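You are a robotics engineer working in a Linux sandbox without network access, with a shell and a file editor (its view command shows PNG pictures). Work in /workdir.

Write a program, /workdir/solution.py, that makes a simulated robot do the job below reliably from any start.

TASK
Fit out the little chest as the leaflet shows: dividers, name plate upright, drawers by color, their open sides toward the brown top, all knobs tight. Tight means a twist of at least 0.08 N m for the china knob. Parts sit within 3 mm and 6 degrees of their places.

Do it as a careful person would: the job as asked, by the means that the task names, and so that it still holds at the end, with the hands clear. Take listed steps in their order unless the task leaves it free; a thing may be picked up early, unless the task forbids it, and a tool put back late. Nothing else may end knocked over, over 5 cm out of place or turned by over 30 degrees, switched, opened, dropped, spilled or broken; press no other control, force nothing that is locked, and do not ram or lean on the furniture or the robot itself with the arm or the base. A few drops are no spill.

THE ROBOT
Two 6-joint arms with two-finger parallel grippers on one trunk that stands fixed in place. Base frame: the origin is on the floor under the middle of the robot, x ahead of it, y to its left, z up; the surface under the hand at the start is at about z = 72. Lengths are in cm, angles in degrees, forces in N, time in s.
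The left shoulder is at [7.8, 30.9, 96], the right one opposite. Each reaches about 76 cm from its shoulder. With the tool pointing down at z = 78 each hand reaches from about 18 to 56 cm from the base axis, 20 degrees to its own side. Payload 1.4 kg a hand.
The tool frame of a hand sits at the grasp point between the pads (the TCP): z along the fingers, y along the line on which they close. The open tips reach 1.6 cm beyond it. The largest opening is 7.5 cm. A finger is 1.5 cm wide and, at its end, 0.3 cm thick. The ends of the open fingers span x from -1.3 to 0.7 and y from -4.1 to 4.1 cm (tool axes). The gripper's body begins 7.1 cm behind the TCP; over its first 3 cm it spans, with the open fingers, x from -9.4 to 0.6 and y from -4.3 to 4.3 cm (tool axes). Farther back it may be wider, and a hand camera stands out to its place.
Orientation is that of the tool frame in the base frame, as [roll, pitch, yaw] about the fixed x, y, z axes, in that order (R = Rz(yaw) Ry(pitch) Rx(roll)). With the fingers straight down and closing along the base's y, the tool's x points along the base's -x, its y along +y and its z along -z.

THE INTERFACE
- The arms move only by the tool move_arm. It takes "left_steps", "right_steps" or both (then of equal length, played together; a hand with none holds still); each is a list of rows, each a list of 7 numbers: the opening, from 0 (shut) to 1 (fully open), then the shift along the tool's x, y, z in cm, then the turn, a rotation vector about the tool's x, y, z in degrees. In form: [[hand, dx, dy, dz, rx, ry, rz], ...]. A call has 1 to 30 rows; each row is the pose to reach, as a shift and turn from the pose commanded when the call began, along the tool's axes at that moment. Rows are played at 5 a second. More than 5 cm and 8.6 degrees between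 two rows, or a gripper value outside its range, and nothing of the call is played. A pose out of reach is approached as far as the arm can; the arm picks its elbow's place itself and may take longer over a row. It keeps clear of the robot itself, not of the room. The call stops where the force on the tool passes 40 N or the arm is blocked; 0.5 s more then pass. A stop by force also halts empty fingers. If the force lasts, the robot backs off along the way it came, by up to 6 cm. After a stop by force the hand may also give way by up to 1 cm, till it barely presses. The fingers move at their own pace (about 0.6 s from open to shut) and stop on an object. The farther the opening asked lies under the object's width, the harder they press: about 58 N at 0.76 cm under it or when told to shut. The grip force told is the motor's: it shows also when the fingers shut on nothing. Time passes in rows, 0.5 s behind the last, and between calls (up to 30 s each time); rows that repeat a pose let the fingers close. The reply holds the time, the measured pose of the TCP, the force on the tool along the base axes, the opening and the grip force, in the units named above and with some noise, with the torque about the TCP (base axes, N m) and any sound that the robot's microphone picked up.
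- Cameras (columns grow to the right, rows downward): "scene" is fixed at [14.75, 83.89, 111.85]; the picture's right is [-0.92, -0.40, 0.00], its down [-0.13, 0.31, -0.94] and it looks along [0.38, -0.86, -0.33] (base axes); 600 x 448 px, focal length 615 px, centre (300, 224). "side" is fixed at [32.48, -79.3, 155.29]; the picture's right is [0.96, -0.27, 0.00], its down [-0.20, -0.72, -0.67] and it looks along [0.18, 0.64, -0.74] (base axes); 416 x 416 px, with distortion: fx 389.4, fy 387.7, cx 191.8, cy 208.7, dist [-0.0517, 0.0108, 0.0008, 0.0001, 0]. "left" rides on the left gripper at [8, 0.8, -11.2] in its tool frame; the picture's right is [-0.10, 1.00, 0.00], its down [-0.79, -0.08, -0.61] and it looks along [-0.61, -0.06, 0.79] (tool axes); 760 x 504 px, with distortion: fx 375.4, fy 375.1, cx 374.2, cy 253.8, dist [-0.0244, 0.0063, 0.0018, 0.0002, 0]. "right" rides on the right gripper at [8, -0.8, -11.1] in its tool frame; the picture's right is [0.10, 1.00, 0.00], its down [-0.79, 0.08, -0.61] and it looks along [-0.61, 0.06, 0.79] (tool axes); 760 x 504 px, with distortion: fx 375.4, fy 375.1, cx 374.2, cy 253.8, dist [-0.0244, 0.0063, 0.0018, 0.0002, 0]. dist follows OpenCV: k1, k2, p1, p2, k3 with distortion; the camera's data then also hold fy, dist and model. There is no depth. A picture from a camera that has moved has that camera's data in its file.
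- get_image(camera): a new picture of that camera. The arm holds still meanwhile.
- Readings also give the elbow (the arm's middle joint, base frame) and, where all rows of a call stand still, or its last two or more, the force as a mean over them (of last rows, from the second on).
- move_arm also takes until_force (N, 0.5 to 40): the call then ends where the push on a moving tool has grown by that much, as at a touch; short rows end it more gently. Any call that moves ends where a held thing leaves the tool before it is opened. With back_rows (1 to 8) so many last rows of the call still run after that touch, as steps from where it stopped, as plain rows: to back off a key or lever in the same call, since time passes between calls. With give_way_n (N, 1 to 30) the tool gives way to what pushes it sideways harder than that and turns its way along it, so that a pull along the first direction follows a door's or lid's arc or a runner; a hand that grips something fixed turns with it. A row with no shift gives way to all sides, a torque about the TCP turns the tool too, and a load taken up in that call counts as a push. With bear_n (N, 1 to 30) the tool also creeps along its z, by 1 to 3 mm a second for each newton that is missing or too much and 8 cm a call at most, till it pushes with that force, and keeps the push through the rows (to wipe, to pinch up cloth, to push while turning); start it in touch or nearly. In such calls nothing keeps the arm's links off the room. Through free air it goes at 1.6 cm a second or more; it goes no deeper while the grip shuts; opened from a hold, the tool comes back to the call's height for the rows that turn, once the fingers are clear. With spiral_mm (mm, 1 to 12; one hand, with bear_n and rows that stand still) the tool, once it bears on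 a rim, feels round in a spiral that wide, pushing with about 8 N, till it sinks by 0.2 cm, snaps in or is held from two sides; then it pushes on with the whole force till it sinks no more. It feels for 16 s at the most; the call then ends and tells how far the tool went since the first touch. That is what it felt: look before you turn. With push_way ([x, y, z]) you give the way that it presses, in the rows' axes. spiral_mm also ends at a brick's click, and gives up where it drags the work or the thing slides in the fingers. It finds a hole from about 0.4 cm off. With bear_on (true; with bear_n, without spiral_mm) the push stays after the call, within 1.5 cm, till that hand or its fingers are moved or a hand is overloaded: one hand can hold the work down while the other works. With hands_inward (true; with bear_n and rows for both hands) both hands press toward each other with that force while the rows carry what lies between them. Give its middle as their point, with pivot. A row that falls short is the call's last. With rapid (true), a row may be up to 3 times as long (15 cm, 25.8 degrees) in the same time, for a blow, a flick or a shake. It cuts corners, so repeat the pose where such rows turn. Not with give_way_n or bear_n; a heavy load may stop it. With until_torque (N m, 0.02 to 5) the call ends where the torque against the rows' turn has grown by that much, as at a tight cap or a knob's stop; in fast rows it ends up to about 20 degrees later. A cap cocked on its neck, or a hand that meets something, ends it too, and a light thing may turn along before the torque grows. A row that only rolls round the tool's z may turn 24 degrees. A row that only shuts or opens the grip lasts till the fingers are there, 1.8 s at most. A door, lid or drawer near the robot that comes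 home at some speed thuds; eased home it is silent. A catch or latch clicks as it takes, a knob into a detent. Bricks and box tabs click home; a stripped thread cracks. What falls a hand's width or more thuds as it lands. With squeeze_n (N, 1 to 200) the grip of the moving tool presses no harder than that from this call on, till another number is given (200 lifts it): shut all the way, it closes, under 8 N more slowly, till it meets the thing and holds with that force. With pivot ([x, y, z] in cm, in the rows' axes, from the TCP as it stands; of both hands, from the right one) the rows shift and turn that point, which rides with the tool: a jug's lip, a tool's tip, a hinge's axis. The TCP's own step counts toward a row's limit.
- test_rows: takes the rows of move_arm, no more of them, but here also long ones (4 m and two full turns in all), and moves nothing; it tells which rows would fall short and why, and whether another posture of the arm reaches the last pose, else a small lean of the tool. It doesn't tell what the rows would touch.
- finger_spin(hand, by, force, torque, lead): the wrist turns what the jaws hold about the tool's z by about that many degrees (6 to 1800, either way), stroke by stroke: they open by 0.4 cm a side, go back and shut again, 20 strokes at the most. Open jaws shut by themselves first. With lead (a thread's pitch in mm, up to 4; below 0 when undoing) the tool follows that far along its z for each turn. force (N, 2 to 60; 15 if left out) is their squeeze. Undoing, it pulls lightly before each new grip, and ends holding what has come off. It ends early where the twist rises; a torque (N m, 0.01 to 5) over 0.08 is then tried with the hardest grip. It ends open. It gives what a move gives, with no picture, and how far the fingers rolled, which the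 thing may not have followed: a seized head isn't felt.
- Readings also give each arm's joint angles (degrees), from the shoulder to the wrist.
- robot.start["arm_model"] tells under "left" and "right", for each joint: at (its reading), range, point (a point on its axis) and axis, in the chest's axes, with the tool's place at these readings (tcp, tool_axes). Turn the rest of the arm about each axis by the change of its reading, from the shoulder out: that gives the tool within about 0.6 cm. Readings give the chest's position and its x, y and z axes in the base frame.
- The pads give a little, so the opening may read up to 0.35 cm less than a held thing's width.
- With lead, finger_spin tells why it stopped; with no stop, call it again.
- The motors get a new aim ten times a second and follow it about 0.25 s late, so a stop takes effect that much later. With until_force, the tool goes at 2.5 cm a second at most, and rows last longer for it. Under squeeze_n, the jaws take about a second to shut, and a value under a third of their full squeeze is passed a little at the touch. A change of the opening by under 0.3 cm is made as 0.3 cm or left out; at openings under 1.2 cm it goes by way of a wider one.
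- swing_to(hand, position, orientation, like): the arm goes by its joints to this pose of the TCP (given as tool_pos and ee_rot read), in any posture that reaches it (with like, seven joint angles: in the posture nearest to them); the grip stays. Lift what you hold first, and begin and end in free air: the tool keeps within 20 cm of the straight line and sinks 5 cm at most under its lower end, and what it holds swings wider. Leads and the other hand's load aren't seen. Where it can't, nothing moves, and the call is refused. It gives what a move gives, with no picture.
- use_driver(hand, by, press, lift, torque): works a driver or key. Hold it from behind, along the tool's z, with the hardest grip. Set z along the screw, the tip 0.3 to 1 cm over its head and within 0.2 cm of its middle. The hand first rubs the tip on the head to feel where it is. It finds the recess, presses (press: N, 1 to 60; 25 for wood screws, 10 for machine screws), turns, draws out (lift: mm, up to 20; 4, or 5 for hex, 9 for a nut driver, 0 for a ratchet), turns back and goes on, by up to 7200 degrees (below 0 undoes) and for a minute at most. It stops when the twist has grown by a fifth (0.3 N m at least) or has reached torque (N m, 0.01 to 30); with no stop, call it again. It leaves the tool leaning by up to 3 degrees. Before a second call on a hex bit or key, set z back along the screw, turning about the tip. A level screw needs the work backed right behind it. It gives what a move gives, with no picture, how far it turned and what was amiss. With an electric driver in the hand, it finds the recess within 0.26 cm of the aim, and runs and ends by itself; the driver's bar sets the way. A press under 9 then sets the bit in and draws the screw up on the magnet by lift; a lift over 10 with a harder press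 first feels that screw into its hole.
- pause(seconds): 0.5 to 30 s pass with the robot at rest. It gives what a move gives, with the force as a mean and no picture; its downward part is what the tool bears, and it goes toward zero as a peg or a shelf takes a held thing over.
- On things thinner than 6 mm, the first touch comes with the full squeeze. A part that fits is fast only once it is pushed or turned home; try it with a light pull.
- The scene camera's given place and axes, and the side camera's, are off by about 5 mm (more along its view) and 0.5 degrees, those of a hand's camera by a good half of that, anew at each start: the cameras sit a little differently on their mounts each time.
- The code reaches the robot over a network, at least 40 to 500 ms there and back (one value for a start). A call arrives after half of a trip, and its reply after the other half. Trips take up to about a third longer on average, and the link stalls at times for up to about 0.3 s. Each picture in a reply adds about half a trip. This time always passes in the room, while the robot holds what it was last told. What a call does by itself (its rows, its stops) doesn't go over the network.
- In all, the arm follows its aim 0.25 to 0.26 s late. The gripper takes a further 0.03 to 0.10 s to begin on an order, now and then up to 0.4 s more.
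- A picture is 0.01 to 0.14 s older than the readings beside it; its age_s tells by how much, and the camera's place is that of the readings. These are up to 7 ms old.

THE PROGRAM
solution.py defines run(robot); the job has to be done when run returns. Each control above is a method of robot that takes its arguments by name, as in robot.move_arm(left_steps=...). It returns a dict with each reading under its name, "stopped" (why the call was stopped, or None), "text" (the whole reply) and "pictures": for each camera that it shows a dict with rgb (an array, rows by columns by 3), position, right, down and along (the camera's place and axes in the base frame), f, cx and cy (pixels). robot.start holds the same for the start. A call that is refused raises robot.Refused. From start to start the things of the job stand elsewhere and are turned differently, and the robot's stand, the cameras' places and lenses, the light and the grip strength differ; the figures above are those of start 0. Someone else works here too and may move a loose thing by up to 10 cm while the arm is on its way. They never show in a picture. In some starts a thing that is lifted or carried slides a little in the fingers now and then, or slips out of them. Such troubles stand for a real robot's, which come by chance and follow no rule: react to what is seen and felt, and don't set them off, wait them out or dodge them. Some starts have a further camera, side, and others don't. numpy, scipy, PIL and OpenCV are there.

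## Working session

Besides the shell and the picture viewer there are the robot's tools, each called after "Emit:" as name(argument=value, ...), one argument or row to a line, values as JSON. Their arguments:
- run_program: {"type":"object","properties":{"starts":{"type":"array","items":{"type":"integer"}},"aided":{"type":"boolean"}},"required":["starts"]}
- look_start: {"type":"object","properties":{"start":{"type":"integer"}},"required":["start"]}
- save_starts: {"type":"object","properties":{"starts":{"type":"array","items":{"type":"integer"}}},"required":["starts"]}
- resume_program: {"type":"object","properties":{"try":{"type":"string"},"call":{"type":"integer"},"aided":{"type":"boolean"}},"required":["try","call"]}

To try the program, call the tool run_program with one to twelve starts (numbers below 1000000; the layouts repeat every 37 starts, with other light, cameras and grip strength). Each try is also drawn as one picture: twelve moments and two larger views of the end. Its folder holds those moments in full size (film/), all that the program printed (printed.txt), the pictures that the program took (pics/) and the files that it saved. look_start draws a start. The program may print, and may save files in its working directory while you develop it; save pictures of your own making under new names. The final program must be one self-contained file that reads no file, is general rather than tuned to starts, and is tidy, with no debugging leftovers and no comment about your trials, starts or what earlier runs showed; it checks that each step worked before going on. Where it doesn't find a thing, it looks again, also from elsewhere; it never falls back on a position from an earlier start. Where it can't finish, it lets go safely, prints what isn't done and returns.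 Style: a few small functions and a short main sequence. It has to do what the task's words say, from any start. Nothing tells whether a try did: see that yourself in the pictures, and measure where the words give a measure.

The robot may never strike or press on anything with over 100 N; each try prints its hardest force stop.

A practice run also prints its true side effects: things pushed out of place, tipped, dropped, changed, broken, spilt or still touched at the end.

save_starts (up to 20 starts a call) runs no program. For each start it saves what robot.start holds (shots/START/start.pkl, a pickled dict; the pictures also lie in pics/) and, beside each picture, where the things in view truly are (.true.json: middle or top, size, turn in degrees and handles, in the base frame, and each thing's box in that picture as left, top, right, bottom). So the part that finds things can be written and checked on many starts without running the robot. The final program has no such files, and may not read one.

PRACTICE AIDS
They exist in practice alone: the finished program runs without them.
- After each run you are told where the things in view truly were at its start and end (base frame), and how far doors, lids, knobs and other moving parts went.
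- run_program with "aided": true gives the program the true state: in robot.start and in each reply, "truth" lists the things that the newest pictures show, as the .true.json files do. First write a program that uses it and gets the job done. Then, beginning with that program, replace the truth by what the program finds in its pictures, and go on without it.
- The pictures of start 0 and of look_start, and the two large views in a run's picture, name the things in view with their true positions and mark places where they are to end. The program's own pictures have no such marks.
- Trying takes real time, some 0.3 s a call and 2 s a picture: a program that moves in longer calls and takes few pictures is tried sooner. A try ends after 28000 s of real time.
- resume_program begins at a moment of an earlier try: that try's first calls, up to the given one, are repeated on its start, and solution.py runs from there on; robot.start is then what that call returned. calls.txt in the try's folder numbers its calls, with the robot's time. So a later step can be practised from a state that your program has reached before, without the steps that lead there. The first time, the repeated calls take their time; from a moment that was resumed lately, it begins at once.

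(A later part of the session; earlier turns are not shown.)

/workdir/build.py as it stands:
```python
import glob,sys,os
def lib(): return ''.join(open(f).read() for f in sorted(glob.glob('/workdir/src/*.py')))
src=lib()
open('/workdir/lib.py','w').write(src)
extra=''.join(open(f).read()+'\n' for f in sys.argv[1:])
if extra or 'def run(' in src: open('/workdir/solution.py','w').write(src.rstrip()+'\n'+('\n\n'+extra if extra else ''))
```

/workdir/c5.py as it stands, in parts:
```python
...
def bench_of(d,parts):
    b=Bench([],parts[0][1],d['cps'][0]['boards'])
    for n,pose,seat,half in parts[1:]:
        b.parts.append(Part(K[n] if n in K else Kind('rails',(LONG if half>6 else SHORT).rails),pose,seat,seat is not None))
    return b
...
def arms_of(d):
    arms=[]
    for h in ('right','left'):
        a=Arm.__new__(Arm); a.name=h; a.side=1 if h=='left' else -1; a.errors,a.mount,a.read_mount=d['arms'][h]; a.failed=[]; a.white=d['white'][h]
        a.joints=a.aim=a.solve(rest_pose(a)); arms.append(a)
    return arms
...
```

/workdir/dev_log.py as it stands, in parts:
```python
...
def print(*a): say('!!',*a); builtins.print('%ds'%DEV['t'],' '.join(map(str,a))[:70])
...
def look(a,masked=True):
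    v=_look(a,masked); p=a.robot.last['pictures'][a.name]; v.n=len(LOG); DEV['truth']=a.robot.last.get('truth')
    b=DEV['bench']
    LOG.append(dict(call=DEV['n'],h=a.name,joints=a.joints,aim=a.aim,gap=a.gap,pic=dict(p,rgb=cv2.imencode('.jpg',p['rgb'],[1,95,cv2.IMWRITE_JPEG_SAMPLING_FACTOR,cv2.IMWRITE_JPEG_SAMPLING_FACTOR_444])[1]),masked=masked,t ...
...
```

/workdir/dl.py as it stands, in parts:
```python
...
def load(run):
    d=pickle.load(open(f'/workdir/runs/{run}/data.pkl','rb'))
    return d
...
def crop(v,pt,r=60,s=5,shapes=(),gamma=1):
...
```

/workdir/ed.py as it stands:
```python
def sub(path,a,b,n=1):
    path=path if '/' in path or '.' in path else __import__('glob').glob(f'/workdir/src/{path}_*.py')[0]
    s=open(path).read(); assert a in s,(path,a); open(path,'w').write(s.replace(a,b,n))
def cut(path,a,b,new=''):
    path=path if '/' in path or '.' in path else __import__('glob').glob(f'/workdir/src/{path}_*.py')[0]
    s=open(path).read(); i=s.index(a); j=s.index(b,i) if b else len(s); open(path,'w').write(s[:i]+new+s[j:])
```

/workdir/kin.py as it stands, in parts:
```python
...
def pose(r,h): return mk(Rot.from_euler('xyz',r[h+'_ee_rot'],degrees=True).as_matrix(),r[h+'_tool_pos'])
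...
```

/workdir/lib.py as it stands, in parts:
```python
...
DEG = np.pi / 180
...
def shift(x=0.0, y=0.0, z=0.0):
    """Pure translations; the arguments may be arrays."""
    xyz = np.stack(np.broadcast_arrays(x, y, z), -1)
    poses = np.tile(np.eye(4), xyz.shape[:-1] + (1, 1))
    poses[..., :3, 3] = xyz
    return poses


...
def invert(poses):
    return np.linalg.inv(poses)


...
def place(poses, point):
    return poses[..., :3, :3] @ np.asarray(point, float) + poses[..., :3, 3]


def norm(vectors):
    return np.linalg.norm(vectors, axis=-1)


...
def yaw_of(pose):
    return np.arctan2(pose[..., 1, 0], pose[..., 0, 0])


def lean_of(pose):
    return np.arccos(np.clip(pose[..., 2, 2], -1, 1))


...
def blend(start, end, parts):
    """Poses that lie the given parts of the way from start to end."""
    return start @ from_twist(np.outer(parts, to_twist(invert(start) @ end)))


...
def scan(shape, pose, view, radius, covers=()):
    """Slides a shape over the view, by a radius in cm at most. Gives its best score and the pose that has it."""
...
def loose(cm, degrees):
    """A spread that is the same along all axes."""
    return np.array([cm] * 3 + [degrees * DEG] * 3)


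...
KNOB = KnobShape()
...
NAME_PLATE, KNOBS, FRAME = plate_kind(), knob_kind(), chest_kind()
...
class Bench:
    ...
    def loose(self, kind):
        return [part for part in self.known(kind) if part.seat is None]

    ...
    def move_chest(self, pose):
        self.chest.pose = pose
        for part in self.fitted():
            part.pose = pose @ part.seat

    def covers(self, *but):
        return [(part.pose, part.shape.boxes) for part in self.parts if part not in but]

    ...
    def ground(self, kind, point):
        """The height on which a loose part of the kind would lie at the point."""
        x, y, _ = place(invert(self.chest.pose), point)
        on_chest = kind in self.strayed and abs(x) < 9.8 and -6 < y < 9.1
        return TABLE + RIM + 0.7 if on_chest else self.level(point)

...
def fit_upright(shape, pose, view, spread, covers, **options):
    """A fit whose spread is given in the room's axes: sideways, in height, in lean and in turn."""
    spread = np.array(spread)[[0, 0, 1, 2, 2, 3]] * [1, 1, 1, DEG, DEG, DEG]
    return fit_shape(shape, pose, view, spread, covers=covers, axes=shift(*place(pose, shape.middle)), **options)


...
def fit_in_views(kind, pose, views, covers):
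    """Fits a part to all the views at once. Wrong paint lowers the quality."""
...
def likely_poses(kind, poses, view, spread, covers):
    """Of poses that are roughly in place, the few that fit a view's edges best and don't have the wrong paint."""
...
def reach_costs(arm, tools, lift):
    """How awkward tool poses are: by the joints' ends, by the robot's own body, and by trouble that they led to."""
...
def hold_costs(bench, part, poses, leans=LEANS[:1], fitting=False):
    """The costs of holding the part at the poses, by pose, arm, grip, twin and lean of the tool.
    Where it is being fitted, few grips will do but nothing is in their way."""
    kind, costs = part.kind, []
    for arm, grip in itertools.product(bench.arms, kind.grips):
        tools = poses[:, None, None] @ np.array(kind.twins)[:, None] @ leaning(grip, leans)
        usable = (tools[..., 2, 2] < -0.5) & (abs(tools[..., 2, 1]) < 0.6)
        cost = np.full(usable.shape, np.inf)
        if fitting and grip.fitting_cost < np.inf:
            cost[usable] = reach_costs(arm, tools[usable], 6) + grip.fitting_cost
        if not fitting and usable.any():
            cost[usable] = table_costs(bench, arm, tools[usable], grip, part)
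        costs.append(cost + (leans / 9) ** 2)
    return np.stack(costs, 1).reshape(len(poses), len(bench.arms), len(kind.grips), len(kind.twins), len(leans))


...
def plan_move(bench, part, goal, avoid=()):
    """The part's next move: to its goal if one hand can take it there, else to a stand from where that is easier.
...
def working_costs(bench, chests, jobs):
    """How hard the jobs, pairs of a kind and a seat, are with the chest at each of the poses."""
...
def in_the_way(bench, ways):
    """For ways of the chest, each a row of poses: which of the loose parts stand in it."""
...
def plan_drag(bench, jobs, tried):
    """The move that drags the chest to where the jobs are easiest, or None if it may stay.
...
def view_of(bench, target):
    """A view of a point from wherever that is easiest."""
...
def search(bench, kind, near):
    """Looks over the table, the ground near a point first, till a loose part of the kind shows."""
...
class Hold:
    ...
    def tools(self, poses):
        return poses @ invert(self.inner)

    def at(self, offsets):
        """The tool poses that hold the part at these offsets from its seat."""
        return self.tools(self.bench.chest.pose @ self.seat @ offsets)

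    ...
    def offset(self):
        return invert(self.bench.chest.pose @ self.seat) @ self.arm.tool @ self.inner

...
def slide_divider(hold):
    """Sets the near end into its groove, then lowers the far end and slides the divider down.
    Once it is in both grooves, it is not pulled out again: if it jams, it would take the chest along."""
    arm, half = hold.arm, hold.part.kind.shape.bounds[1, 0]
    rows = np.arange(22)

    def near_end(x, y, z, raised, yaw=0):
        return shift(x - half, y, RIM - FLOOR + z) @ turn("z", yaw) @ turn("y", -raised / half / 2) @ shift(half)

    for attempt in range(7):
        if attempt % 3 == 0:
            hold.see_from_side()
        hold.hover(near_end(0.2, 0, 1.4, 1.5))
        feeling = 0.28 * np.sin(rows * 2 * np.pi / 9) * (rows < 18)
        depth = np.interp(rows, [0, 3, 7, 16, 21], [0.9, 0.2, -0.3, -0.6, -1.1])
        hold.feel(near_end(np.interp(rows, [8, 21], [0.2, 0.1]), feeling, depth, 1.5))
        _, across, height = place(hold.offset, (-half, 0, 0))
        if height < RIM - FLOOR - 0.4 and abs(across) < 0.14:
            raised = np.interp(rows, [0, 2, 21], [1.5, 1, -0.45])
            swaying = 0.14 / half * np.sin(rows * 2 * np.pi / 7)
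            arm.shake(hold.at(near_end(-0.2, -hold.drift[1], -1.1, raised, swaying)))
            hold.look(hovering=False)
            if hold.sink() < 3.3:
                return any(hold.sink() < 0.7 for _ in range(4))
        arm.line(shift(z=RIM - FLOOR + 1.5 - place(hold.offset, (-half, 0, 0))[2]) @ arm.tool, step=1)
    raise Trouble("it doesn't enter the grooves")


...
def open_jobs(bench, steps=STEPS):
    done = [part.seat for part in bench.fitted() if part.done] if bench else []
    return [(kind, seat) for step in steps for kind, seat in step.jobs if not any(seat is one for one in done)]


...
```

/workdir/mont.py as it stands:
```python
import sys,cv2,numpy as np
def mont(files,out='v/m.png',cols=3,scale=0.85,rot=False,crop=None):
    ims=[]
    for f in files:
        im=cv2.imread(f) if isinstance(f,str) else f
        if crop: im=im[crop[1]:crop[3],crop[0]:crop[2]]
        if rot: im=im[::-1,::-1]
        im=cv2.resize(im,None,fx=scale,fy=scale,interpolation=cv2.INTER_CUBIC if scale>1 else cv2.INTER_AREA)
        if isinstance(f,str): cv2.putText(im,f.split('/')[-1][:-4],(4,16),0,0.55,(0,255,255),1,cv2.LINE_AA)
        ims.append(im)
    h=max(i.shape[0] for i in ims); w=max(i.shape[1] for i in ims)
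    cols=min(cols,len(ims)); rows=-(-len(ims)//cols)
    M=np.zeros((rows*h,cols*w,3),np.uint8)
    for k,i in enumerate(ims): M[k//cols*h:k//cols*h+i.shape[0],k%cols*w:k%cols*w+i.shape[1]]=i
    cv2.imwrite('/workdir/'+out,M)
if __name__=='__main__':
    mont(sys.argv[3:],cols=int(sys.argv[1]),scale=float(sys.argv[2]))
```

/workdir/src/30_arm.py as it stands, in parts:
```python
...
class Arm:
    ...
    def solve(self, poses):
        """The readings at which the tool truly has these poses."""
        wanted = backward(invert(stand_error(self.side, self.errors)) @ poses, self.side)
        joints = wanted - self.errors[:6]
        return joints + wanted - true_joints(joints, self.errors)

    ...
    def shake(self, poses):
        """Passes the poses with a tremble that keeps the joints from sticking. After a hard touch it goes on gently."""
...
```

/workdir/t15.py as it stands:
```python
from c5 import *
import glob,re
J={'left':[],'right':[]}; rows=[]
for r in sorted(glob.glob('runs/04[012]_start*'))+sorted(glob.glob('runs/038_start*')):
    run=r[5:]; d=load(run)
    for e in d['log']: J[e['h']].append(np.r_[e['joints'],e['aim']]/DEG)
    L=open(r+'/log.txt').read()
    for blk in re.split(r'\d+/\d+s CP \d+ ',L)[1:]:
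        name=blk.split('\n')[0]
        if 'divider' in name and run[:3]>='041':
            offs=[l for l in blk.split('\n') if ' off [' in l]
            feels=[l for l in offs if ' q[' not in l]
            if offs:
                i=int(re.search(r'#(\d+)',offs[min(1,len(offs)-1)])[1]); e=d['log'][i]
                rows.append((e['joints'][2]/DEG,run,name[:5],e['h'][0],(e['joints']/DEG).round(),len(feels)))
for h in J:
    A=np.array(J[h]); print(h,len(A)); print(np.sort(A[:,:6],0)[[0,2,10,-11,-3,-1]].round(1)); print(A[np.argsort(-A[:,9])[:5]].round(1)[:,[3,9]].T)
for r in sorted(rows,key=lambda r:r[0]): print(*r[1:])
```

```bash
cd /workdir && python t15.py 2>&1 | tail -45; ls runs | tail -40 | tr '\n' ' '
```

```text
041_start135 short r [ 50.  51.  50.  59. -11. -31.] 2
041_start133 long  r [60. 51. 51. 70.  5. 50.] 2
041_start142 short r [ 34.  51.  51.  73.  -6. -38.] 2
041_start136 short r [49. 51. 52. 61. 11. 37.] 2
042_start162 long  r [57. 51. 52. 75.  2. 57.] 2
041_start147 short r [48. 50. 53. 66. -1.  6.] 2
041_start147 short r [48. 50. 53. 66. -1.  6.] 13
042_start155 short r [53. 51. 54. 61. 10. 36.] 2
042_start153 long  r [48. 51. 54. 78.  5. 53.] 2
041_start133 short r [ 57.  49.  54.  67.  -6. -42.] 3
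041_start140 short r [ 46.  49.  55.  80.   8. 107.] 2
042_start154 long  r [ 35.  48.  55.  63. -11. -45.] 3
041_start128 short r [  54.   48.   56.   77.   -8. -108.] 2
042_start150 short r [ 44.  48.  57.  70.  -7. -49.] 2
042_start154 short r [43. 47. 58. 60. 16. 51.] 3
042_start162 short r [ 55.  47.  58.  67.  -7. -35.] 2
042_start153 short r [ 38.  47.  60.  63. -13. -45.] 2
042_start153 short r [ 47.  46.  61.  71.  -5. -39.] 2
042_start162 short r [ 47.  46.  61.  57. -14. -42.] 2
042_start148 short r [ 29.  44.  64.  69.  -8. -92.] 2
041_start135 short r [ 56.  44.  64.  51. -10. -25.] 2
042_start160 short r [ 53.  44.  64.  67. -11. -80.] 2
041_start142 long  r [42. 45. 64. 69.  5. 59.] 3
041_start138 short r [ 56.  44.  65.  53. -13. -27.] 2
042_start158 long  r [ 39.  43.  66.  69.  -2. -45.] 3
041_start142 short r [ 40.  42.  67.  65.  -5. -32.] 2
042_start158 short r [41. 42. 69. 66.  8. 46.] 2
042_start160 long  r [55. 42. 69. 61. -1. 11.] 2
042_start149 long  r [ 56.  41.  69.  60.  -1. -21.] 2
041_start147 short r [56. 40. 70. 48.  3. 13.] 3
042_start161 short r [ 39.  41.  70.  63.  -6. -28.] 2
042_start150 long  r [51. 40. 72. 65.  4. 48.] 2
042_start149 short r [59. 38. 72. 59. 13. 71.] 2
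042_start161 long  r [48. 39. 73. 67.  3. 71.] 2
042_start150 short r [ 49.  38.  74.  62.  -6. -44.] 2
041_start140 short r [ 51.  38.  74.  74.  12. 111.] 3
041_start127 short r [44. 36. 76. 61.  7. 69.] 2
041_start128 short r [  51.   36.   78.   68.   -8. -111.] 2
042_start161 short r [ 47.  35.  79.  59.  -5. -21.] 2
041_start140 long  r [47. 33. 84. 60.  1. 18.] 2
042_start148 short r [ 29.  31.  85.  61.  -7. -92.] 2
041_start128 long  r [ 53.  32.  86.  56.  -2. -18.] 2
042_start148 long  r [32. 29. 88. 55.  2.  1.] 2
041_start127 short r [40. 25. 94. 54.  7. 66.] 2
041_start127 long  r [ 37.  26.  95.  53.  -4. -26.] 2
039_start82 039_start83 039_start89 039_start90 039_start91 039_start92 039_start93 039_start95 039_start96 039_start97 040_start114 040_start119 040_start120 040_start127 040_start128 040_start129 040_start130 040_start132 040_start133 040_start134 041_start114 041_start127 041_start128 041_start133 041_start135 041_start136 041_start138 041_start140 041_start142 041_start147 042_start148 042_start149 042_start150 042_start153 042_start154 042_start155 042_start158 042_start160 042_start161 042_start162 
```

```bash
cd /workdir && python t15.py 2>&1 | grep _start | head -22; grep -n "CP . short" -A45 runs/041_start147/log.txt | sed -n 1,110p | cut -c1-170
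```

```text
042_start149 short r [  56.   65.   24.   88.   -7. -111.] 7
042_start160 short r [ 55.  64.  26.  88.   6. 102.] 3
041_start135 long  r [59. 60. 35. 80.  3. 67.] 2
041_start114 short r [ 39.  60.  39.  66. -27. -51.] 8
041_start136 long  r [ 40.  57.  41.  80.  -6. -62.] 6
042_start155 long  r [ 44.  57.  41.  81.  -6. -62.] 2
041_start138 long  r [60. 56. 41. 77.  5. 66.] 3
041_start147 long  r [ 48.  56.  42.  79.  -6. -85.] 5
041_start133 short r [ 50.  53.  46.  64. -15. -48.] 2
041_start114 long  r [53. 53. 47. 71. 10. 48.] 2
041_start114 short r [ 46.  53.  49.  69. -16. -47.] 2
042_start155 short r [45. 53. 49. 73.  2. 29.] 2
041_start136 short r [41. 52. 49. 72.  2. 30.] 2
042_start154 short r [50. 53. 49. 57. 26. 55.] 2
042_start158 short r [46. 52. 49. 75.  8. 52.] 2
041_start138 short r [ 50.  51.  50.  61. -14. -32.] 2
041_start135 short r [ 50.  51.  50.  59. -11. -31.] 2
041_start133 long  r [60. 51. 51. 70.  5. 50.] 2
041_start142 short r [ 34.  51.  51.  73.  -6. -38.] 2
041_start136 short r [49. 51. 52. 61. 11. 37.] 2
042_start162 long  r [57. 51. 52. 75.  2. 57.] 2
041_start147 short r [48. 50. 53. 66. -1.  6.] 2
38:157/342s CP 2 short divider
39-166/360s  close q0.79 vote inf pics [56, 57]
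40-166/360s LOCATE short divider [ 43.3 -25.6  75.1] l0 y179 T[43.0, -25.0, 75.1] y0 t0
41-166/360s  plan right w0.5 slant0 lean0 roll7 room38 -> SEAT [39.7  6.7] l0
42-171/367s   sight #58 [0.05 0.38 0.22] paint 0.99
43-173/369s   sight #59 [-0.09 -0.07  0.14] paint 0.99
44-175/375s   grasped [-0.13 -0.   -0.06  0.2  -0.2  -0.  ] gap 0.4
45-178/378s   held #60 q[0.7] [ 0.   0.   0.3  0.3 -0.   0.1] gap 0.4
46-181/383s   SIDE #61 [np.float64(0.72)] [-0.27 -0.06 -0.06 -0.39  0.09 -0.25]
47-186/392s    #62 off [ 0.24 -0.61  7.48 -0.47 -9.07 -0.84] cq0.81 [ 0.3 -0.1  0.5] q[0.75] [-0.   0.   0.4  0.3  0.   0. ] T[39.8, 6.1, 82.4] y42 t10
48-188/397s    #63 off [ 0.12 -0.05  6.55  0.06 -8.43  0.18] cq0.80 [-0.1 -0.  -0.2] q[0.79] [-0.   0.   0.4  0.2 -0.   0.1] T[39.4, 6.4, 81.5] y43 t9
49-190/403s    #64 off [ 0.26  0.08  4.82 -0.02 -8.8   0.11] cq0.76 [-0.  0. -0.]  T[39.4, 6.6, 79.8] y43 t9
50-192/409s    #65 off [ 0.29  0.2   4.34  0.23  1.15 -0.47] cq0.82 [-0.1  0.1  0.1]  T[39.6, 7.0, 79.4] y42 t1
51-193/412s    sink [ 0.4   0.26  4.12  0.38 -1.08  0.1 ] T[39.6, 7.0, 79.4] y42 t1
52-196/414s    #66 off [-0.5  -0.08  5.94  0.49 -6.35 -0.1 ] cq0.77 [ 0.1 -0.1  0.1] q[0.79] [ 0.1  0.   0.2  0.   0.5 -0. ] T[39.1, 6.2, 80.7] y42 t8
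53-198/420s    #67 off [ 0.28  0.13  6.43 -0.34 -8.78  0.01] cq0.79 [-0.1  0.1 -0.1] q[0.77] [-0.   0.   0.4  0.2 -0.2  0. ] T[39.3, 6.6, 81.4] y43 t10
54-200/426s    #68 off [ 0.18  0.02  4.52  0.17 -8.99 -0.23] cq0.76 [-0.  0.  0.]  T[39.3, 6.5, 79.5] y42 t10
55-202/432s    #69 off [ 0.42  0.17  4.26  0.34  0.82 -0.4 ] cq0.81 [0.  0.1 0.1]  T[39.7, 7.0, 79.3] y42 t1
56-203/435s    sink [ 0.5   0.25  4.09  0.57 -1.08 -0.03] T[39.7, 7.0, 79.3] y42 t1
57-206/437s    #70 off [-0.44 -0.15  6.27  0.53 -6.84 -0.14] cq0.75 [ 0.1 -0.1  0.1] q[0.7] [ 0.1  0.   0.1  0.   0.2 -0.1] T[39.2, 6.1, 81.0] y42 t8
58-208/443s    #71 off [ 0.41 -0.01  6.23 -0.46 -8.65  0.06] cq0.80 [0. 0. 0.] q[0.81] [-0.1  0.1  0.5  0.3 -0.1 -0.1] T[39.4, 6.6, 81.3] y43 t10
59-210/449s    #72 off [ 0.12  0.07  4.72  0.27 -9.1   0.06] cq0.74 [-0.  0. -0.]  T[39.2, 6.4, 79.8] y43 t10
60-212/454s    #73 off [ 0.25  0.18  4.08  0.07  1.41 -0.05] cq0.81 [-0.2  0.1 -0.2]  T[39.5, 6.9, 79.3] y43 t1
61-213/458s    sink [ 0.42  0.18  3.92  0.23 -1.12 -0.09] T[39.5, 6.9, 79.3] y43 t1
62-218/465s   SIDE #74 [np.float64(0.71)] [-0.34 -0.05 -0.11 -0.3  -0.7  -0.26]
63-223/474s    #75 off [ 0.06 -0.37  8.08 -0.06 -9.04 -0.78] cq0.82 [ 0.2 -0.   0.3] q[0.66 0.77] [ 0.1  0.   0.2  0.1  0.2 -0.1] T[39.6, 6.2, 82.9] y42 t11
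64-225/481s    #76 off [ 0.12  0.19  6.65 -0.   -8.15 -0.02] cq0.80 [-0.2 -0.  -0.2] q[0.7] [-0.   0.   0.2  0.1  0.1 -0. ] T[39.2, 6.6, 81.4] y43 t10
65-227/487s    #77 off [ 0.11  0.01  4.67  0.25 -9.24 -0.03] cq0.78 [-0.  0.  0.]  T[39.3, 6.4, 79.4] y43 t11
66-229/493s    #78 off [ 0.37  0.12  4.4  -0.15  1.38 -0.34] cq0.83 [-0.1  0.1 -0.1]  T[39.7, 7.0, 79.2] y42 t1
67-230/496s    sink [ 0.61  0.17  4.15  0.22 -1.29  0.04] T[39.7, 7.0, 79.2] y42 t1
68-233/499s    #79 off [-0.26 -0.08  5.91  0.3  -7.3  -0.02] cq0.76 [ 0.2 -0.1  0.1] q[0.66 0.74] [ 0.2  0.   0.2  0.1  0.2 -0.2] T[39.2, 6.3, 80.8] y42 t10
69-235/505s    #80 off [ 0.35  0.08  6.98 -0.12 -8.82  0.26] cq0.82 [-0.1  0.1 -0.1] q[0.66 0.79] [ 0.1  0.   0.3  0.1  0.2 -0.2] T[39.5, 6.7, 81.9] y43 t11
70-237/512s    #81 off [-0.03 -0.01  4.47  0.13 -9.03 -0.04] cq0.79 [ 0. -0.  0.]  T[39.2, 6.4, 79.4] y42 t12
71-239/518s    #82 off [ 0.37  0.09  4.14 -0.09  1.13 -0.15] cq0.83 [-0.1  0.1 -0.1]  T[39.8, 7.0, 79.1] y42 t2
72-240/521s    sink [ 0.41  0.14  3.95  0.13 -1.09 -0.01] T[39.8, 7.0, 79.1] y42 t2
73-243/524s    #83 off [  0.39  -0.02   6.13   0.3  -10.59  -0.59] cq0.78 [ 0.1 -0.1  0.1] q[0.64 0.83] [-0.1  0.   0.5  0.3 -3.   0.1] T[39.4, 6.4, 81.1] y42 t11
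74-245/531s    #84 off [ 0.4   0.25  7.17  0.08 -9.15  0.11] cq0.81 [-0.1  0.  -0.1] q[0.82] [-0.1  0.   0.5  0.3 -3.   0.1] T[39.2, 6.7, 82.2] y43 t10
75-247/537s    #85 off [-0.27  0.1   5.02  0.5  -8.51  0.01] cq0.75 [-0. -0.  0.]  T[38.9, 6.1, 80.1] y43 t9
76-252/545s   SIDE #86 [np.float64(0.66)] [-0.55 -0.03  0.31 -0.05  0.46 -0.16]
77-257/554s    #87 off [ 0.88 -0.5   7.45 -0.62 -9.45 -0.67] cq0.82 [0.2 0.  0.2] q[0.8] [ 0.   0.   0.3  0.2 -2.7  0.1] T[40.1, 6.6, 82.3] y42 t10
78-259/560s    #88 off [ 0.13  0.07  6.6   0.24 -8.15 -0.03] cq0.78 [-0.2 -0.  -0.1] q[0.82] [ 0.   0.   0.2  0.2 -2.6  0.1] T[39.3, 6.5, 81.4] y43 t9
79-261/566s    #89 off [ 0.11  0.    4.03  0.18 -8.71  0.07] cq0.75 [-0.   0.  -0.1]  T[39.3, 6.4, 78.8] y43 t9
80-263/572s    #90 off [ 0.32  0.15  4.39  0.27  0.32 -0.34] cq0.80 [-0.3 -0.2  0.1]  T[39.7, 6.9, 79.2] y42 t1
81-264/575s    sink [ 0.12  0.27  4.21  0.33 -0.58  0.17] T[39.7, 6.9, 79.2] y42 t1
82-265/576s !! short divider: it doesn't enter the grooves
83-270/584s   SIDE #91 [np.float64(0.65)] [-0.06 -0.05  0.   -0.21 -0.78 -0.3 ]
--
85:286/618s CP 3 short divider
86-293/628s  close q0.87 vote inf pics [94, 95]
87-293/628s LOCATE short divider [50.5 -3.9 74.2] l0 y140 T[50.4, -3.7, 74.2] y140 t1
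88-293/628s  plan right w0.5 slant11 lean0 roll72 room14 -> SEAT [35.5 11.1] l0
89-298/637s   sight #96 [0.13 0.03 0.12] paint 0.99
90-300/638s   sight #97 [ 0.12 -0.17 -0.04] paint 0.99
91-302/644s   grasped [ 0.01  0.19 -0.27 -0.18 -0.14 -0.12] gap 0.4
92-305/647s   held #98 q[0.64 0.64] [0.  0.  0.4 0.  0.1 0.1] gap 0.4
93-308/654s   SIDE #99 [np.float64(0.73)] [-0.48 -0.07  0.01 -0.4   0.03 -0.35]
94-313/663s    #100 off [ 0.36 -0.35  7.53 -0.45 -9.47 -0.71] cq0.88 [ 0.1  0.1 -0.1] q[0.65 0.65] [0.  0.  0.4 0.2 0.  0.1] T[35.5, 10.6, 82.4] y-138 t10
95-315/670s    #101 off [-0.11 -0.08  6.76  0.12 -8.02 -0.49] cq0.87 [-0.1  0.  -0.1] q[0.65 0.79] [ 0.1  0.   0.3 -0.   0.2  0.7] T[35.1, 10.5, 81.2] y-137 t4
96-317/677s    #102 off [ 0.12  0.17  5.28  0.21 -8.65  0.19] cq0.85 [-0.1 -0.1 -0.1]  T[35.0, 10.8, 79.7] y-136 t5
97-320/680s    #103 off [-0.29  0.06  5.47 -0.19 -7.28  0.14] cq0.83 [-0.1 -0.  -0.1] q[0.66 0.77] [-0.   0.   0.4  0.1  0.1  0.8] T[34.8, 10.4, 80.0] y-136 t3
98-322/686s    #104 off [-0.2  -0.19  6.47 -0.01 -7.88  0.37] cq0.86 [0.1 0.1 0. ] q[0.62 0.77] [ 0.3  0.   0.4 -0.2  0.2  0.3] T[35.2, 10.5, 81.1] y-137 t4
99-324/693s    #105 off [ 0.35  0.01  4.8   0.45 -9.16 -0.18] cq0.87 [-0.   0.   0.1]  T[35.4, 10.9, 79.4] y-137 t5
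100-326/699s    #106 off [ 0.17 -0.03  3.87  0.04  1.67 -0.4 ] cq0.81 [-0.   0.   0.1]  T[35.5, 11.0, 78.5] y-137 t5
101-327/703s    sink [ 0.14 -0.    2.83  0.06 -0.49 -0.09] T[35.5, 11.0, 78.5] y-137 t5
102-328/705s    sink [ 0.12  0.04  2.28  0.25 -0.4  -0.15] T[35.5, 11.0, 78.5] y-137 t5
103-329/708s    sink [ 0.09  0.13  2.04  0.25 -0.4  -0.05] T[35.5, 11.0, 78.5] y-137 t5
104-330/710s    sink [ 0.09  0.14  1.98  0.15 -0.6   0.03] T[35.5, 11.0, 78.5] y-137 t5
105-331/713s    sink [ 0.18  0.05  1.9   0.15 -0.6  -0.17] T[35.5, 11.0, 78.5] y-137 t5
106-331/713s   let go tz -0.04 [-4.8, -5.7, 3.3]
107-334/716s   HEIGHT #107 short divider 0.22 T[35.5, 11.1, 74.8] y-137 t0
108-334/716s DRAG [37.55  9.01] 133 None
109:334/716s CP 4 short divider
110-342/733s  close q0.67 vote inf pics [108, 109]
111-342/733s LOCATE short divider [ 43.2 -30.9  75.1] l0 y0 T[43.0, -30.3, 75.1] y0 t0
112-342/733s  plan right w0.5 slant0 lean0 roll0 room38 -> SEAT [39.6  6.8] l0
113-347/738s   sight #110 [0.09 0.19 0.26] paint 0.99
114-349/740s   sight #111 [-0.02  0.05  0.05] paint 0.99
115-351/746s   grasped [-0.11 -0.05 -0.03 -0.02 -0.18  0.02] gap 0.43
116-354/749s   held #112 q[0.82] [-0.   0.   0.3  1.2 -0.   0. ] gap 0.43
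117-357/755s   SIDE #113 [np.float64(0.71)] [-0.4  -0.06  0.02 -0.29  0.09 -0.24]
118-362/763s    #114 off [ 0.24 -0.27  7.95  0.28 -8.99 -0.56] cq0.82 [0.1 0.  0.2] q[0.71] [ 0.1  0.   0.1  0.2  0.1 -0. ] T[39.6, 6.4, 82.8] y42 t10
119-364/769s    #115 off [ 0.21  0.08  6.42  0.1  -8.17 -0.01] cq0.77 [-0.1 -0.  -0.1] q[0.82] [-0.   0.   0.3  0.2  0.1  0. ] T[39.3, 6.5, 81.4] y43 t9
120-366/775s    #116 off [ 0.21  0.06  4.58 -0.06 -8.82  0.17] cq0.75 [-0.1  0.  -0.1]  T[39.2, 6.5, 79.6] y43 t9
121-368/781s    #117 off [ 0.13 -0.01  3.72 -0.1   1.77 -0.06] cq0.82 [-0.1  0.1 -0.2]  T[39.5, 6.7, 78.8] y43 t0
122-369/784s    sink [ 0.15 -0.    2.61 -0.08 -0.37 -0.01] T[39.5, 6.7, 78.8] y43 t0
123-370/786s    sink [ 0.06  0.08  1.5   0.12 -0.18  0.09] T[39.5, 6.7, 78.8] y43 t0
124-371/789s    sink [ 0.12  0.05  0.43  0.01 -0.19 -0.11] T[39.5, 6.7, 78.8] y43 t0
125-371/789s   let go tz -0.04 [-1.0, -0.7, 1.6]
126-374/792s   HEIGHT #118 short divider 0.35 T[39.4, 6.5, 74.8] y43 t0
127-374/792s DRAG [37.57  8.8 ] 132 None
128-374/792s CP 5 name plate
129-382/806s  close q0.83 vote 3.7 pics [119, 120]
130-382/806s LOCATE name plate [ 30.8 -25.2  73.4] l0 y-144 T[30.6, -25.0, 73.4] y-144 t0
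131-382/806s  plan right w5.4 slant0 lean0 roll-104 room13 -> SEAT [32.5  4.1] l0
132-386/812s   sight #121 [0.02 0.07 0.14] paint 0.99
133-388/813s   sight #122 [0.03 0.08 0.02] paint 0.95
134-390/819s   grasped [ 0.02  0.06 -0.14 -0.04  0.15  0.14] gap 5.3
135-393/822s   held #123 q[0.79] [-0.   0.   0.2  0.3 -0.3 -0.2] gap 5.3
136-393/822s !! INJECT name plate mid
137-395/826s    heard: thud
138-397/829s !! name plate: dropped on purpose
139-402/836s DRAG [37.41  8.93] 133 None
140-402/836s CP 6 name plate
141-409/848s  close q0.84 vote 3.2 pics [125, 126]
142-409/848s LOCATE name plate [ 35.6 -14.4  73.4] l0 y-179 T[35.3, -14.2, 73.4] y-180 t0
143-409/848s  plan right w5.4 slant0 lean0 roll-55 room44 -> SEAT [32.3  4.3] l0
144-414/858s   sight #127 [-0.17  0.24  0.05] paint 1.00
145-416/859s   sight #128 [-0.03  0.14  0.01] paint 0.99
146-418/865s   grasped [ 0.05  0.04 -0.13 -0.2   0.22 -0.05] gap 5.3
147-421/868s   held #129 q[0.84] [ 0.   0.   0.1  0.2 -0.7 -0.1] gap 5.3
```

```bash
cd /workdir && cat > t19.py <<'EOF'
import glob,re,numpy as np
for r in sorted(glob.glob('runs/03[89]_start*'))+sorted(glob.glob('runs/04*_start*')):
    L=open(r+'/log.txt').read()
    for blk in re.split(r'\d+/\d+s CP \d+ ',L)[1:]:
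        name=blk.split('\n')[0]
        if 'divider' not in name: continue
        ls=[l for l in blk.split('\n') if ' off [' in l or ' sink [' in l]
        out=[]
        for i,l in enumerate(ls):
            if ' off [' in l and ' q[' not in l:
                v=np.array(re.search(r'off \[(.*?)\]',l)[1].split(),float)
                second=i+1<len(ls) and 'sink' in ls[i+1]
                if second:
                    s=np.array(re.search(r'sink \[(.*?)\]',ls[i+1])[1].split(),float)
                    out.append('%s(%.2f %.2f %.1f yaw%.1f)'%('OK' if s[2]<3.3 else 'FAR',*v[:3],v[5]))
                elif not(i+2<len(ls) and 'sink' in ls[i+2]): out.append('near(%.2f %.2f %.1f)'%tuple(v[:3]))
        if len(out)>1: print(r[5:],name[:5],*out)
EOF
python t19.py | cut -c1-260
```

```text
038_start100 long  near(-0.23 0.08 5.2) near(0.15 0.06 4.6) near(0.03 0.00 3.7)
038_start100 short near(0.08 -0.07 4.7) near(-0.01 -0.01 3.5)
038_start100 short near(0.10 -0.04 4.6) near(0.01 -0.05 3.6)
038_start102 long  near(-0.00 0.06 4.9) near(-0.02 0.02 3.5)
038_start102 short near(0.05 -0.03 4.7) near(0.05 0.00 3.4)
038_start102 short near(0.21 0.04 4.8) near(0.06 -0.04 3.6)
038_start104 long  near(0.03 0.03 4.6) near(-0.06 0.03 3.6)
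038_start104 short near(-0.24 0.10 5.3) near(0.18 -0.08 4.8) near(-0.07 -0.03 3.8)
038_start104 short near(0.17 -0.03 4.7) near(0.01 -0.04 3.7)
038_start106 long  near(-0.11 0.35 5.4) near(0.16 -0.05 4.4) near(0.02 0.03 3.4)
038_start106 short near(-0.09 -0.01 4.6) near(-0.17 -0.04 3.6) near(0.08 -0.07 4.6) near(-0.08 -0.04 3.7)
038_start106 short near(0.06 -0.05 4.6) near(-0.01 -0.01 3.5)
038_start108 long  near(0.08 0.03 4.6) near(0.01 -0.01 3.6)
038_start108 short near(-0.01 0.04 4.6) near(-0.06 0.05 3.7)
038_start108 short near(-0.20 0.10 5.2) near(0.36 0.14 4.8) near(-0.21 0.12 5.2) near(0.07 0.01 4.8) near(-0.06 0.34 4.6) near(-0.32 -0.14 5.3) near(0.08 0.00 4.5) near(-0.01 0.06 3.9)
038_start108 short near(-0.15 0.23 5.3) near(0.01 0.05 4.8) near(-0.02 0.04 3.7)
038_start109 long  near(0.03 0.06 4.6) near(-0.04 0.06 3.6)
038_start109 short near(0.19 -0.17 4.8) near(-0.01 0.04 4.5) near(-0.10 -0.03 3.9) near(-0.08 -0.05 4.7) near(-0.14 -0.05 4.0)
038_start109 short near(0.22 -0.03 4.8) near(0.10 0.01 3.9)
038_start78 long  near(0.28 0.02 4.4) near(-0.09 -0.01 3.4)
038_start78 short near(0.16 0.03 4.6) near(-0.07 -0.02 3.6)
038_start78 short near(0.22 0.00 5.0) near(-0.01 -0.00 3.8)
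038_start85 long  near(0.30 0.17 4.9) near(-0.20 -0.00 5.0) near(-0.36 0.09 5.3) near(0.10 0.01 4.4) near(-0.02 0.02 3.4)
038_start85 short near(-0.29 -0.20 5.1) near(-0.12 0.17 5.1) near(-0.18 0.17 5.2) near(0.37 -0.02 4.2) near(0.01 -0.01 3.5)
038_start85 short near(-0.08 -0.30 5.2) near(0.16 0.05 4.3) near(0.04 -0.01 3.7)
039_start89 long  near(-0.19 -0.12 5.3) near(-0.10 0.24 5.3) near(0.08 0.02 5.4) near(0.11 -0.11 4.5) near(0.68 0.13 4.3) near(0.08 -0.05 4.5) near(0.00 0.01 3.6)
039_start89 short near(0.14 -0.04 4.6) near(0.04 -0.00 3.5)
039_start89 short near(0.24 -0.00 4.6) near(0.05 -0.03 3.8)
040_start114 long  near(-0.00 0.31 5.4) near(0.15 0.01 4.7) near(-0.01 -0.00 3.8) near(0.00 0.32 5.4) near(-0.24 0.13 5.3) near(0.17 0.02 4.8) near(0.07 0.03 3.9)
040_start114 short near(0.23 -0.01 4.5) near(-0.11 -0.02 3.9)
040_start114 short near(0.19 -0.06 4.9) near(-0.02 -0.05 3.8) near(0.02 -0.05 4.8) near(-0.04 -0.02 3.9)
040_start119 long  near(-0.01 -0.06 4.4) near(-0.09 -0.09 3.5)
040_start119 short near(0.08 -0.02 4.7) near(0.35 0.23 4.5) near(-0.34 0.11 5.2) near(0.08 -0.02 4.6) near(0.06 0.03 3.7)
040_start119 short near(-0.18 0.10 5.2) near(0.17 0.01 4.8) near(0.02 0.00 3.7)
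040_start120 long  near(0.04 0.04 4.8) near(-0.03 0.05 4.2)
040_start120 short near(0.14 -0.02 4.6) near(0.01 -0.02 3.8)
040_start120 short near(0.03 -0.05 4.6) near(-0.02 -0.05 3.9)
040_start127 long  near(-0.31 -0.03 5.2) near(0.24 -0.05 4.5) near(0.02 -0.03 3.7)
040_start127 short near(-0.30 0.19 5.5) near(0.15 0.04 4.5) near(0.02 0.00 3.6)
040_start127 short near(0.07 0.01 4.7) near(-0.00 0.02 3.5)
040_start129 long  near(0.10 -0.01 4.5) near(-0.03 -0.04 3.6)
040_start129 short near(0.13 0.03 4.8) near(0.03 0.03 3.8)
040_start129 short near(-0.20 0.14 5.3) near(0.16 0.03 4.5) near(0.03 -0.01 3.6)
040_start130 long  near(0.06 0.04 4.5) near(0.26 -0.24 4.4) near(0.12 -0.04 4.2) near(0.20 -0.11 4.2) near(0.05 -0.04 4.9) near(0.02 -0.03 3.9) near(-0.06 -0.28 5.4) near(-0.24 0.02 5.3) near(0.14 -0.01 4.4) near(0.02 -0.04 3.9)
040_start130 short near(-0.06 0.39 5.2) near(0.15 0.03 4.7) near(0.03 0.05 3.7)
040_start130 short near(-0.01 0.03 4.5) near(-0.15 -0.00 3.6) near(-0.13 0.32 5.4) near(0.08 -0.06 4.6) near(-0.04 0.00 3.7)
040_start132 long  near(0.09 -0.01 4.4) near(0.01 -0.04 3.6)
040_start132 short near(0.20 0.01 4.7) near(0.08 0.01 3.3)
040_start132 short near(-0.18 0.00 5.2) near(0.10 0.05 4.7) near(-0.02 0.01 3.6)
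040_start133 long  near(0.11 0.06 5.1) near(-0.17 0.18 5.2) near(0.18 0.02 4.4) near(0.01 0.01 3.6)
040_start133 short near(0.02 -0.05 4.4) near(-0.09 -0.04 3.6)
040_start133 short near(-0.21 -0.23 5.2) near(-0.19 0.14 5.2) near(0.34 -0.15 4.6) near(-0.15 -0.14 5.2) near(-0.19 0.21 5.3) near(0.07 0.01 5.3)
040_start133 short near(0.04 -0.03 4.6) near(-0.14 -0.15 4.9) near(-0.14 -0.18 5.2) near(0.18 -0.03 4.6) near(-0.13 -0.28 4.4) near(-0.34 -0.04 5.2) near(-0.02 0.01 4.4) near(-0.18 -0.04 3.8) near(-0.30 0.12 5.3)
040_start133 short near(0.17 -0.10 4.5) near(-0.15 -0.18 5.3) near(-0.03 -0.06 4.8) near(-0.15 -0.05 3.9)
040_start134 long  near(-0.10 -0.25 5.2) near(0.06 -0.06 4.6) near(-0.09 -0.07 3.6)
040_start134 short near(0.08 0.03 4.9) near(0.02 -0.00 3.6) near(-0.10 -0.02 4.8) near(-0.21 0.23 3.9) near(-0.16 -0.05 4.9) near(-0.00 0.23 4.0) near(0.08 0.08 4.8) near(-0.03 0.15 4.0) near(-0.06 0.08 4.9) near(-0.10 0.29 4.0) near(0.02 -0.16 4.8)
040_start134 short near(-0.09 0.04 4.6) near(-0.19 0.00 3.7)
040_start134 short near(0.03 0.04 4.8) near(0.04 0.03 3.7)
041_start114 short near(0.41 -0.11 4.9) near(0.08 -0.11 4.7) FAR(0.31 -0.37 5.4 yaw-0.5) FAR(0.20 -0.18 4.7 yaw-0.5) OK(-0.37 0.00 3.8 yaw-0.1)
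041_start133 short near(0.37 -0.15 4.6) OK(-0.04 -0.02 3.8 yaw-0.7)
041_start136 long  FAR(0.02 -0.24 4.2 yaw-1.1) near(0.22 -0.23 5.0) near(-0.03 -0.24 5.3) OK(0.01 -0.02 3.7 yaw-0.1)
041_start138 long  near(0.26 0.00 5.0) OK(-0.00 0.05 3.8 yaw0.1)
041_start140 short near(0.36 -0.27 4.6) OK(-0.04 0.00 3.0 yaw-0.2)
041_start142 long  near(0.56 0.23 4.9) OK(0.04 0.06 3.9 yaw0.2)
041_start147 long  near(0.35 -0.14 4.5) near(-0.10 -0.37 5.0) near(-0.06 -0.01 5.0) OK(0.14 -0.01 3.7 yaw0.1)
041_start147 short FAR(0.29 0.20 4.3 yaw-0.5) FAR(0.42 0.17 4.3 yaw-0.4) FAR(0.25 0.18 4.1 yaw-0.1) FAR(0.37 0.12 4.4 yaw-0.3) FAR(0.37 0.09 4.1 yaw-0.1) near(-0.27 0.10 5.0) FAR(0.32 0.15 4.4 yaw-0.3)
041_start147 short near(0.12 0.17 5.3) OK(0.17 -0.03 3.9 yaw-0.4)
042_start149 short near(-0.09 -0.06 5.0) near(-0.40 -0.35 5.2) near(-0.17 -0.13 5.2) near(0.55 0.11 4.0) near(0.61 1.97 4.8) near(-0.25 -0.28 5.2) near(0.69 1.38 4.7)
042_start154 long  near(0.27 -0.23 4.6) OK(-0.06 -0.02 3.9 yaw-0.3)
042_start154 short near(-0.09 0.28 5.4) OK(-0.01 0.03 3.8 yaw-0.1)
042_start158 long  near(0.31 0.18 4.7) OK(-0.03 -0.04 3.8 yaw-0.4)
042_start160 short near(0.02 0.22 5.1) OK(0.01 0.01 3.2 yaw-0.3)
```

```bash
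cd /workdir && cat > t20.py <<'EOF'
from c5 import *
import glob,re
seen={}
for r in sorted(glob.glob('runs/03[5-9]_start*'))+sorted(glob.glob('runs/04*_start*')):
    seen[int(r.split('start')[1])%37]=r[5:]
for lay,run in sorted(seen.items()):
    try: d=load(run); cp=d['cps'][0]
    except Exception as e: print(lay,run,'--'); continue
    b=bench_of(d,cp['parts']); b.arms=arms_of(d); out=''
    for _ in range(2):
        m=plan_drag(b,open_jobs(b),[])
        if not m: break
        way=blend(m.part,m.goal,np.linspace(0,1,7))
        out+='drag %s %d blk%d; '%((m.goal-m.part)[:2,3].round(),round(yaw_of(m.goal@invert(m.part))/DEG),sum(x[0] for x in in_the_way(b,way[None]).values())); b.move_chest(m.goal)
    el=[]
    for kind,seat in open_jobs(b)[:3]:
        try:
            p=b.loose(kind)[0]; m=plan_move(b,p,b.chest.pose@seat); j=m.arm.solve(m.goal@m.grip.pose)/DEG
            el.append('%s%d/%d%s'%(m.arm.name[0],j[2],j[3],'' if m.final else '*'))
        except Exception as e: el.append('X')
    print(lay,run,out,'cost %.1f'%working_costs(b,b.chest.pose[None],open_jobs(b))[0],*el,flush=True)
EOF
time python t20.py > t20a.txt; cat > e51.py <<'EOF'
from ed import *
sub('70','''            cost[usable] = reach_costs(arm, tools[usable], 6) + grip.fitting_cost
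''','''            stretch = np.maximum(50 - arm.solve(tools[usable])[:, 2] / DEG, 0) if kind.rails else 0
            cost[usable] = reach_costs(arm, tools[usable], 6) + grip.fitting_cost + (stretch / 10) ** 2
''')
sub('70','''few grips will do but nothing is in their way."""''','''few grips will do but nothing is in their way, and a divider needs a bent elbow."""''')
sub('85','''    rows = np.arange(22)

    def near_end''','''    rows, lag = np.arange(22), np.zeros(2)

    def near_end''')
sub('85','''arm.shake(hold.at(near_end(-0.2, -hold.drift[1], -1.1, raised, swaying)))
            hold.look(hovering=False)
''','''arm.shake(hold.at(shift(*-lag) @ near_end(-0.2, -hold.drift[1], -1.1, raised, swaying)))
            hold.look(hovering=False)
            lag = np.clip(lag + 0.8 * hold.offset[:2, 3], -0.6, 0.6)
''')
EOF
python e51.py && python build.py dev_log.py && python t20.py > t20b.txt; paste -d'\n' t20a.txt t20b.txt
```

```text
Still running in the background as job /tmp/bash_jobs.1000/c7022663baa9 (pid 676).
real	9m13.525s
user	9m2.688s
sys	0m2.221s
```

```bash
cd /workdir && cat > t21.py <<'EOF'
from c5 import *
from mont import mont
ims=[]
for run,idx in (('042_start148',[258,259]),('042_start155',[204,205])):
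    d=load(run); V=[]
    for i in idx:
        e=d['log'][i]; v=view_of(d,e); v.white=d['white'][e['h']]; V.append(v)
    P=[p for n,p in e['fits'] if n=='KNOB'][0]; b=bench_of(d,e['parts'])
    part=min(b.loose(KNOBS),key=lambda p:norm(p.middle-place(P,KNOB.middle))); b.parts.remove(part); print('prior lean',lean_of(part.pose)/DEG)
    spot=place(part.pose,KNOBS.spot); g=b.ground(KNOBS,spot)
    poses=[shift(*spot[:2]-place(r,KNOBS.spot)[:2],g)@r for r in KNOBS.rests]
    for v in V:
        for p in likely_poses(KNOBS,poses,v,(1,.4,8,8),b.covers()):
            f=fit_in_views(KNOBS,p,V,b.covers()); print('  likely',round(lean_of(p)/DEG),round(lean_of(f.pose)/DEG),'q%.2f n%.0f e%.1f'%(f.quality,f.count,f.evidence))
    for p in poses[:2]:
      for v in V:
        s,p2=scan(KNOB,p,v,1,b.covers()); f=fit_in_views(KNOBS,fit_upright(KNOB,p2,v,(1,.4,8,8),b.covers()).pose,V,b.covers()); print('  rest %.2f'%s,round(lean_of(f.pose)/DEG),'q%.2f n%.0f e%.1f'%(f.quality,f.count,f.evidence))
      ims+=[crop(v,place(P,(0,0,1.2)),36,4,[(KNOB,f.pose)]) for v in V]
    ims+=[crop(v,place(P,(0,0,1.2)),36,4) for v in V]
mont(ims,cols=6,scale=1)
EOF
python t21.py
```

```text
prior lean 0.5372338008285336
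  likely 1 8 q0.76 n92 e32.6
  likely 75 76 q0.42 n85 e1.5
  likely 170 179 q0.85 n110 e48.4
  likely 179 179 q0.62 n109 e23.8
  likely 9 10 q0.62 n78 e16.7
  likely 61 54 q0.61 n103 e21.3
  rest 0.27 8 q0.76 n92 e32.6
  rest 0.42 12 q0.70 n92 e27.4
  rest 0.32 177 q0.54 n102 e13.8
  rest 0.34 179 q0.63 n109 e24.3
prior lean 178.63376088339584
  likely 176 176 q0.56 n97 e15.0
  likely 4 5 q0.69 n96 e27.1
  likely 75 79 q0.49 n82 e7.0
  likely 179 179 q0.57 n95 e16.4
  likely 6 6 q0.56 n94 e15.0
  likely 66 64 q0.44 n81 e3.6
  rest 0.25 5 q0.69 n96 e27.1
  rest 0.40 6 q0.56 n94 e15.0
  rest 0.41 176 q0.56 n97 e15.0
  rest 0.51 179 q0.57 n95 e16.4
```

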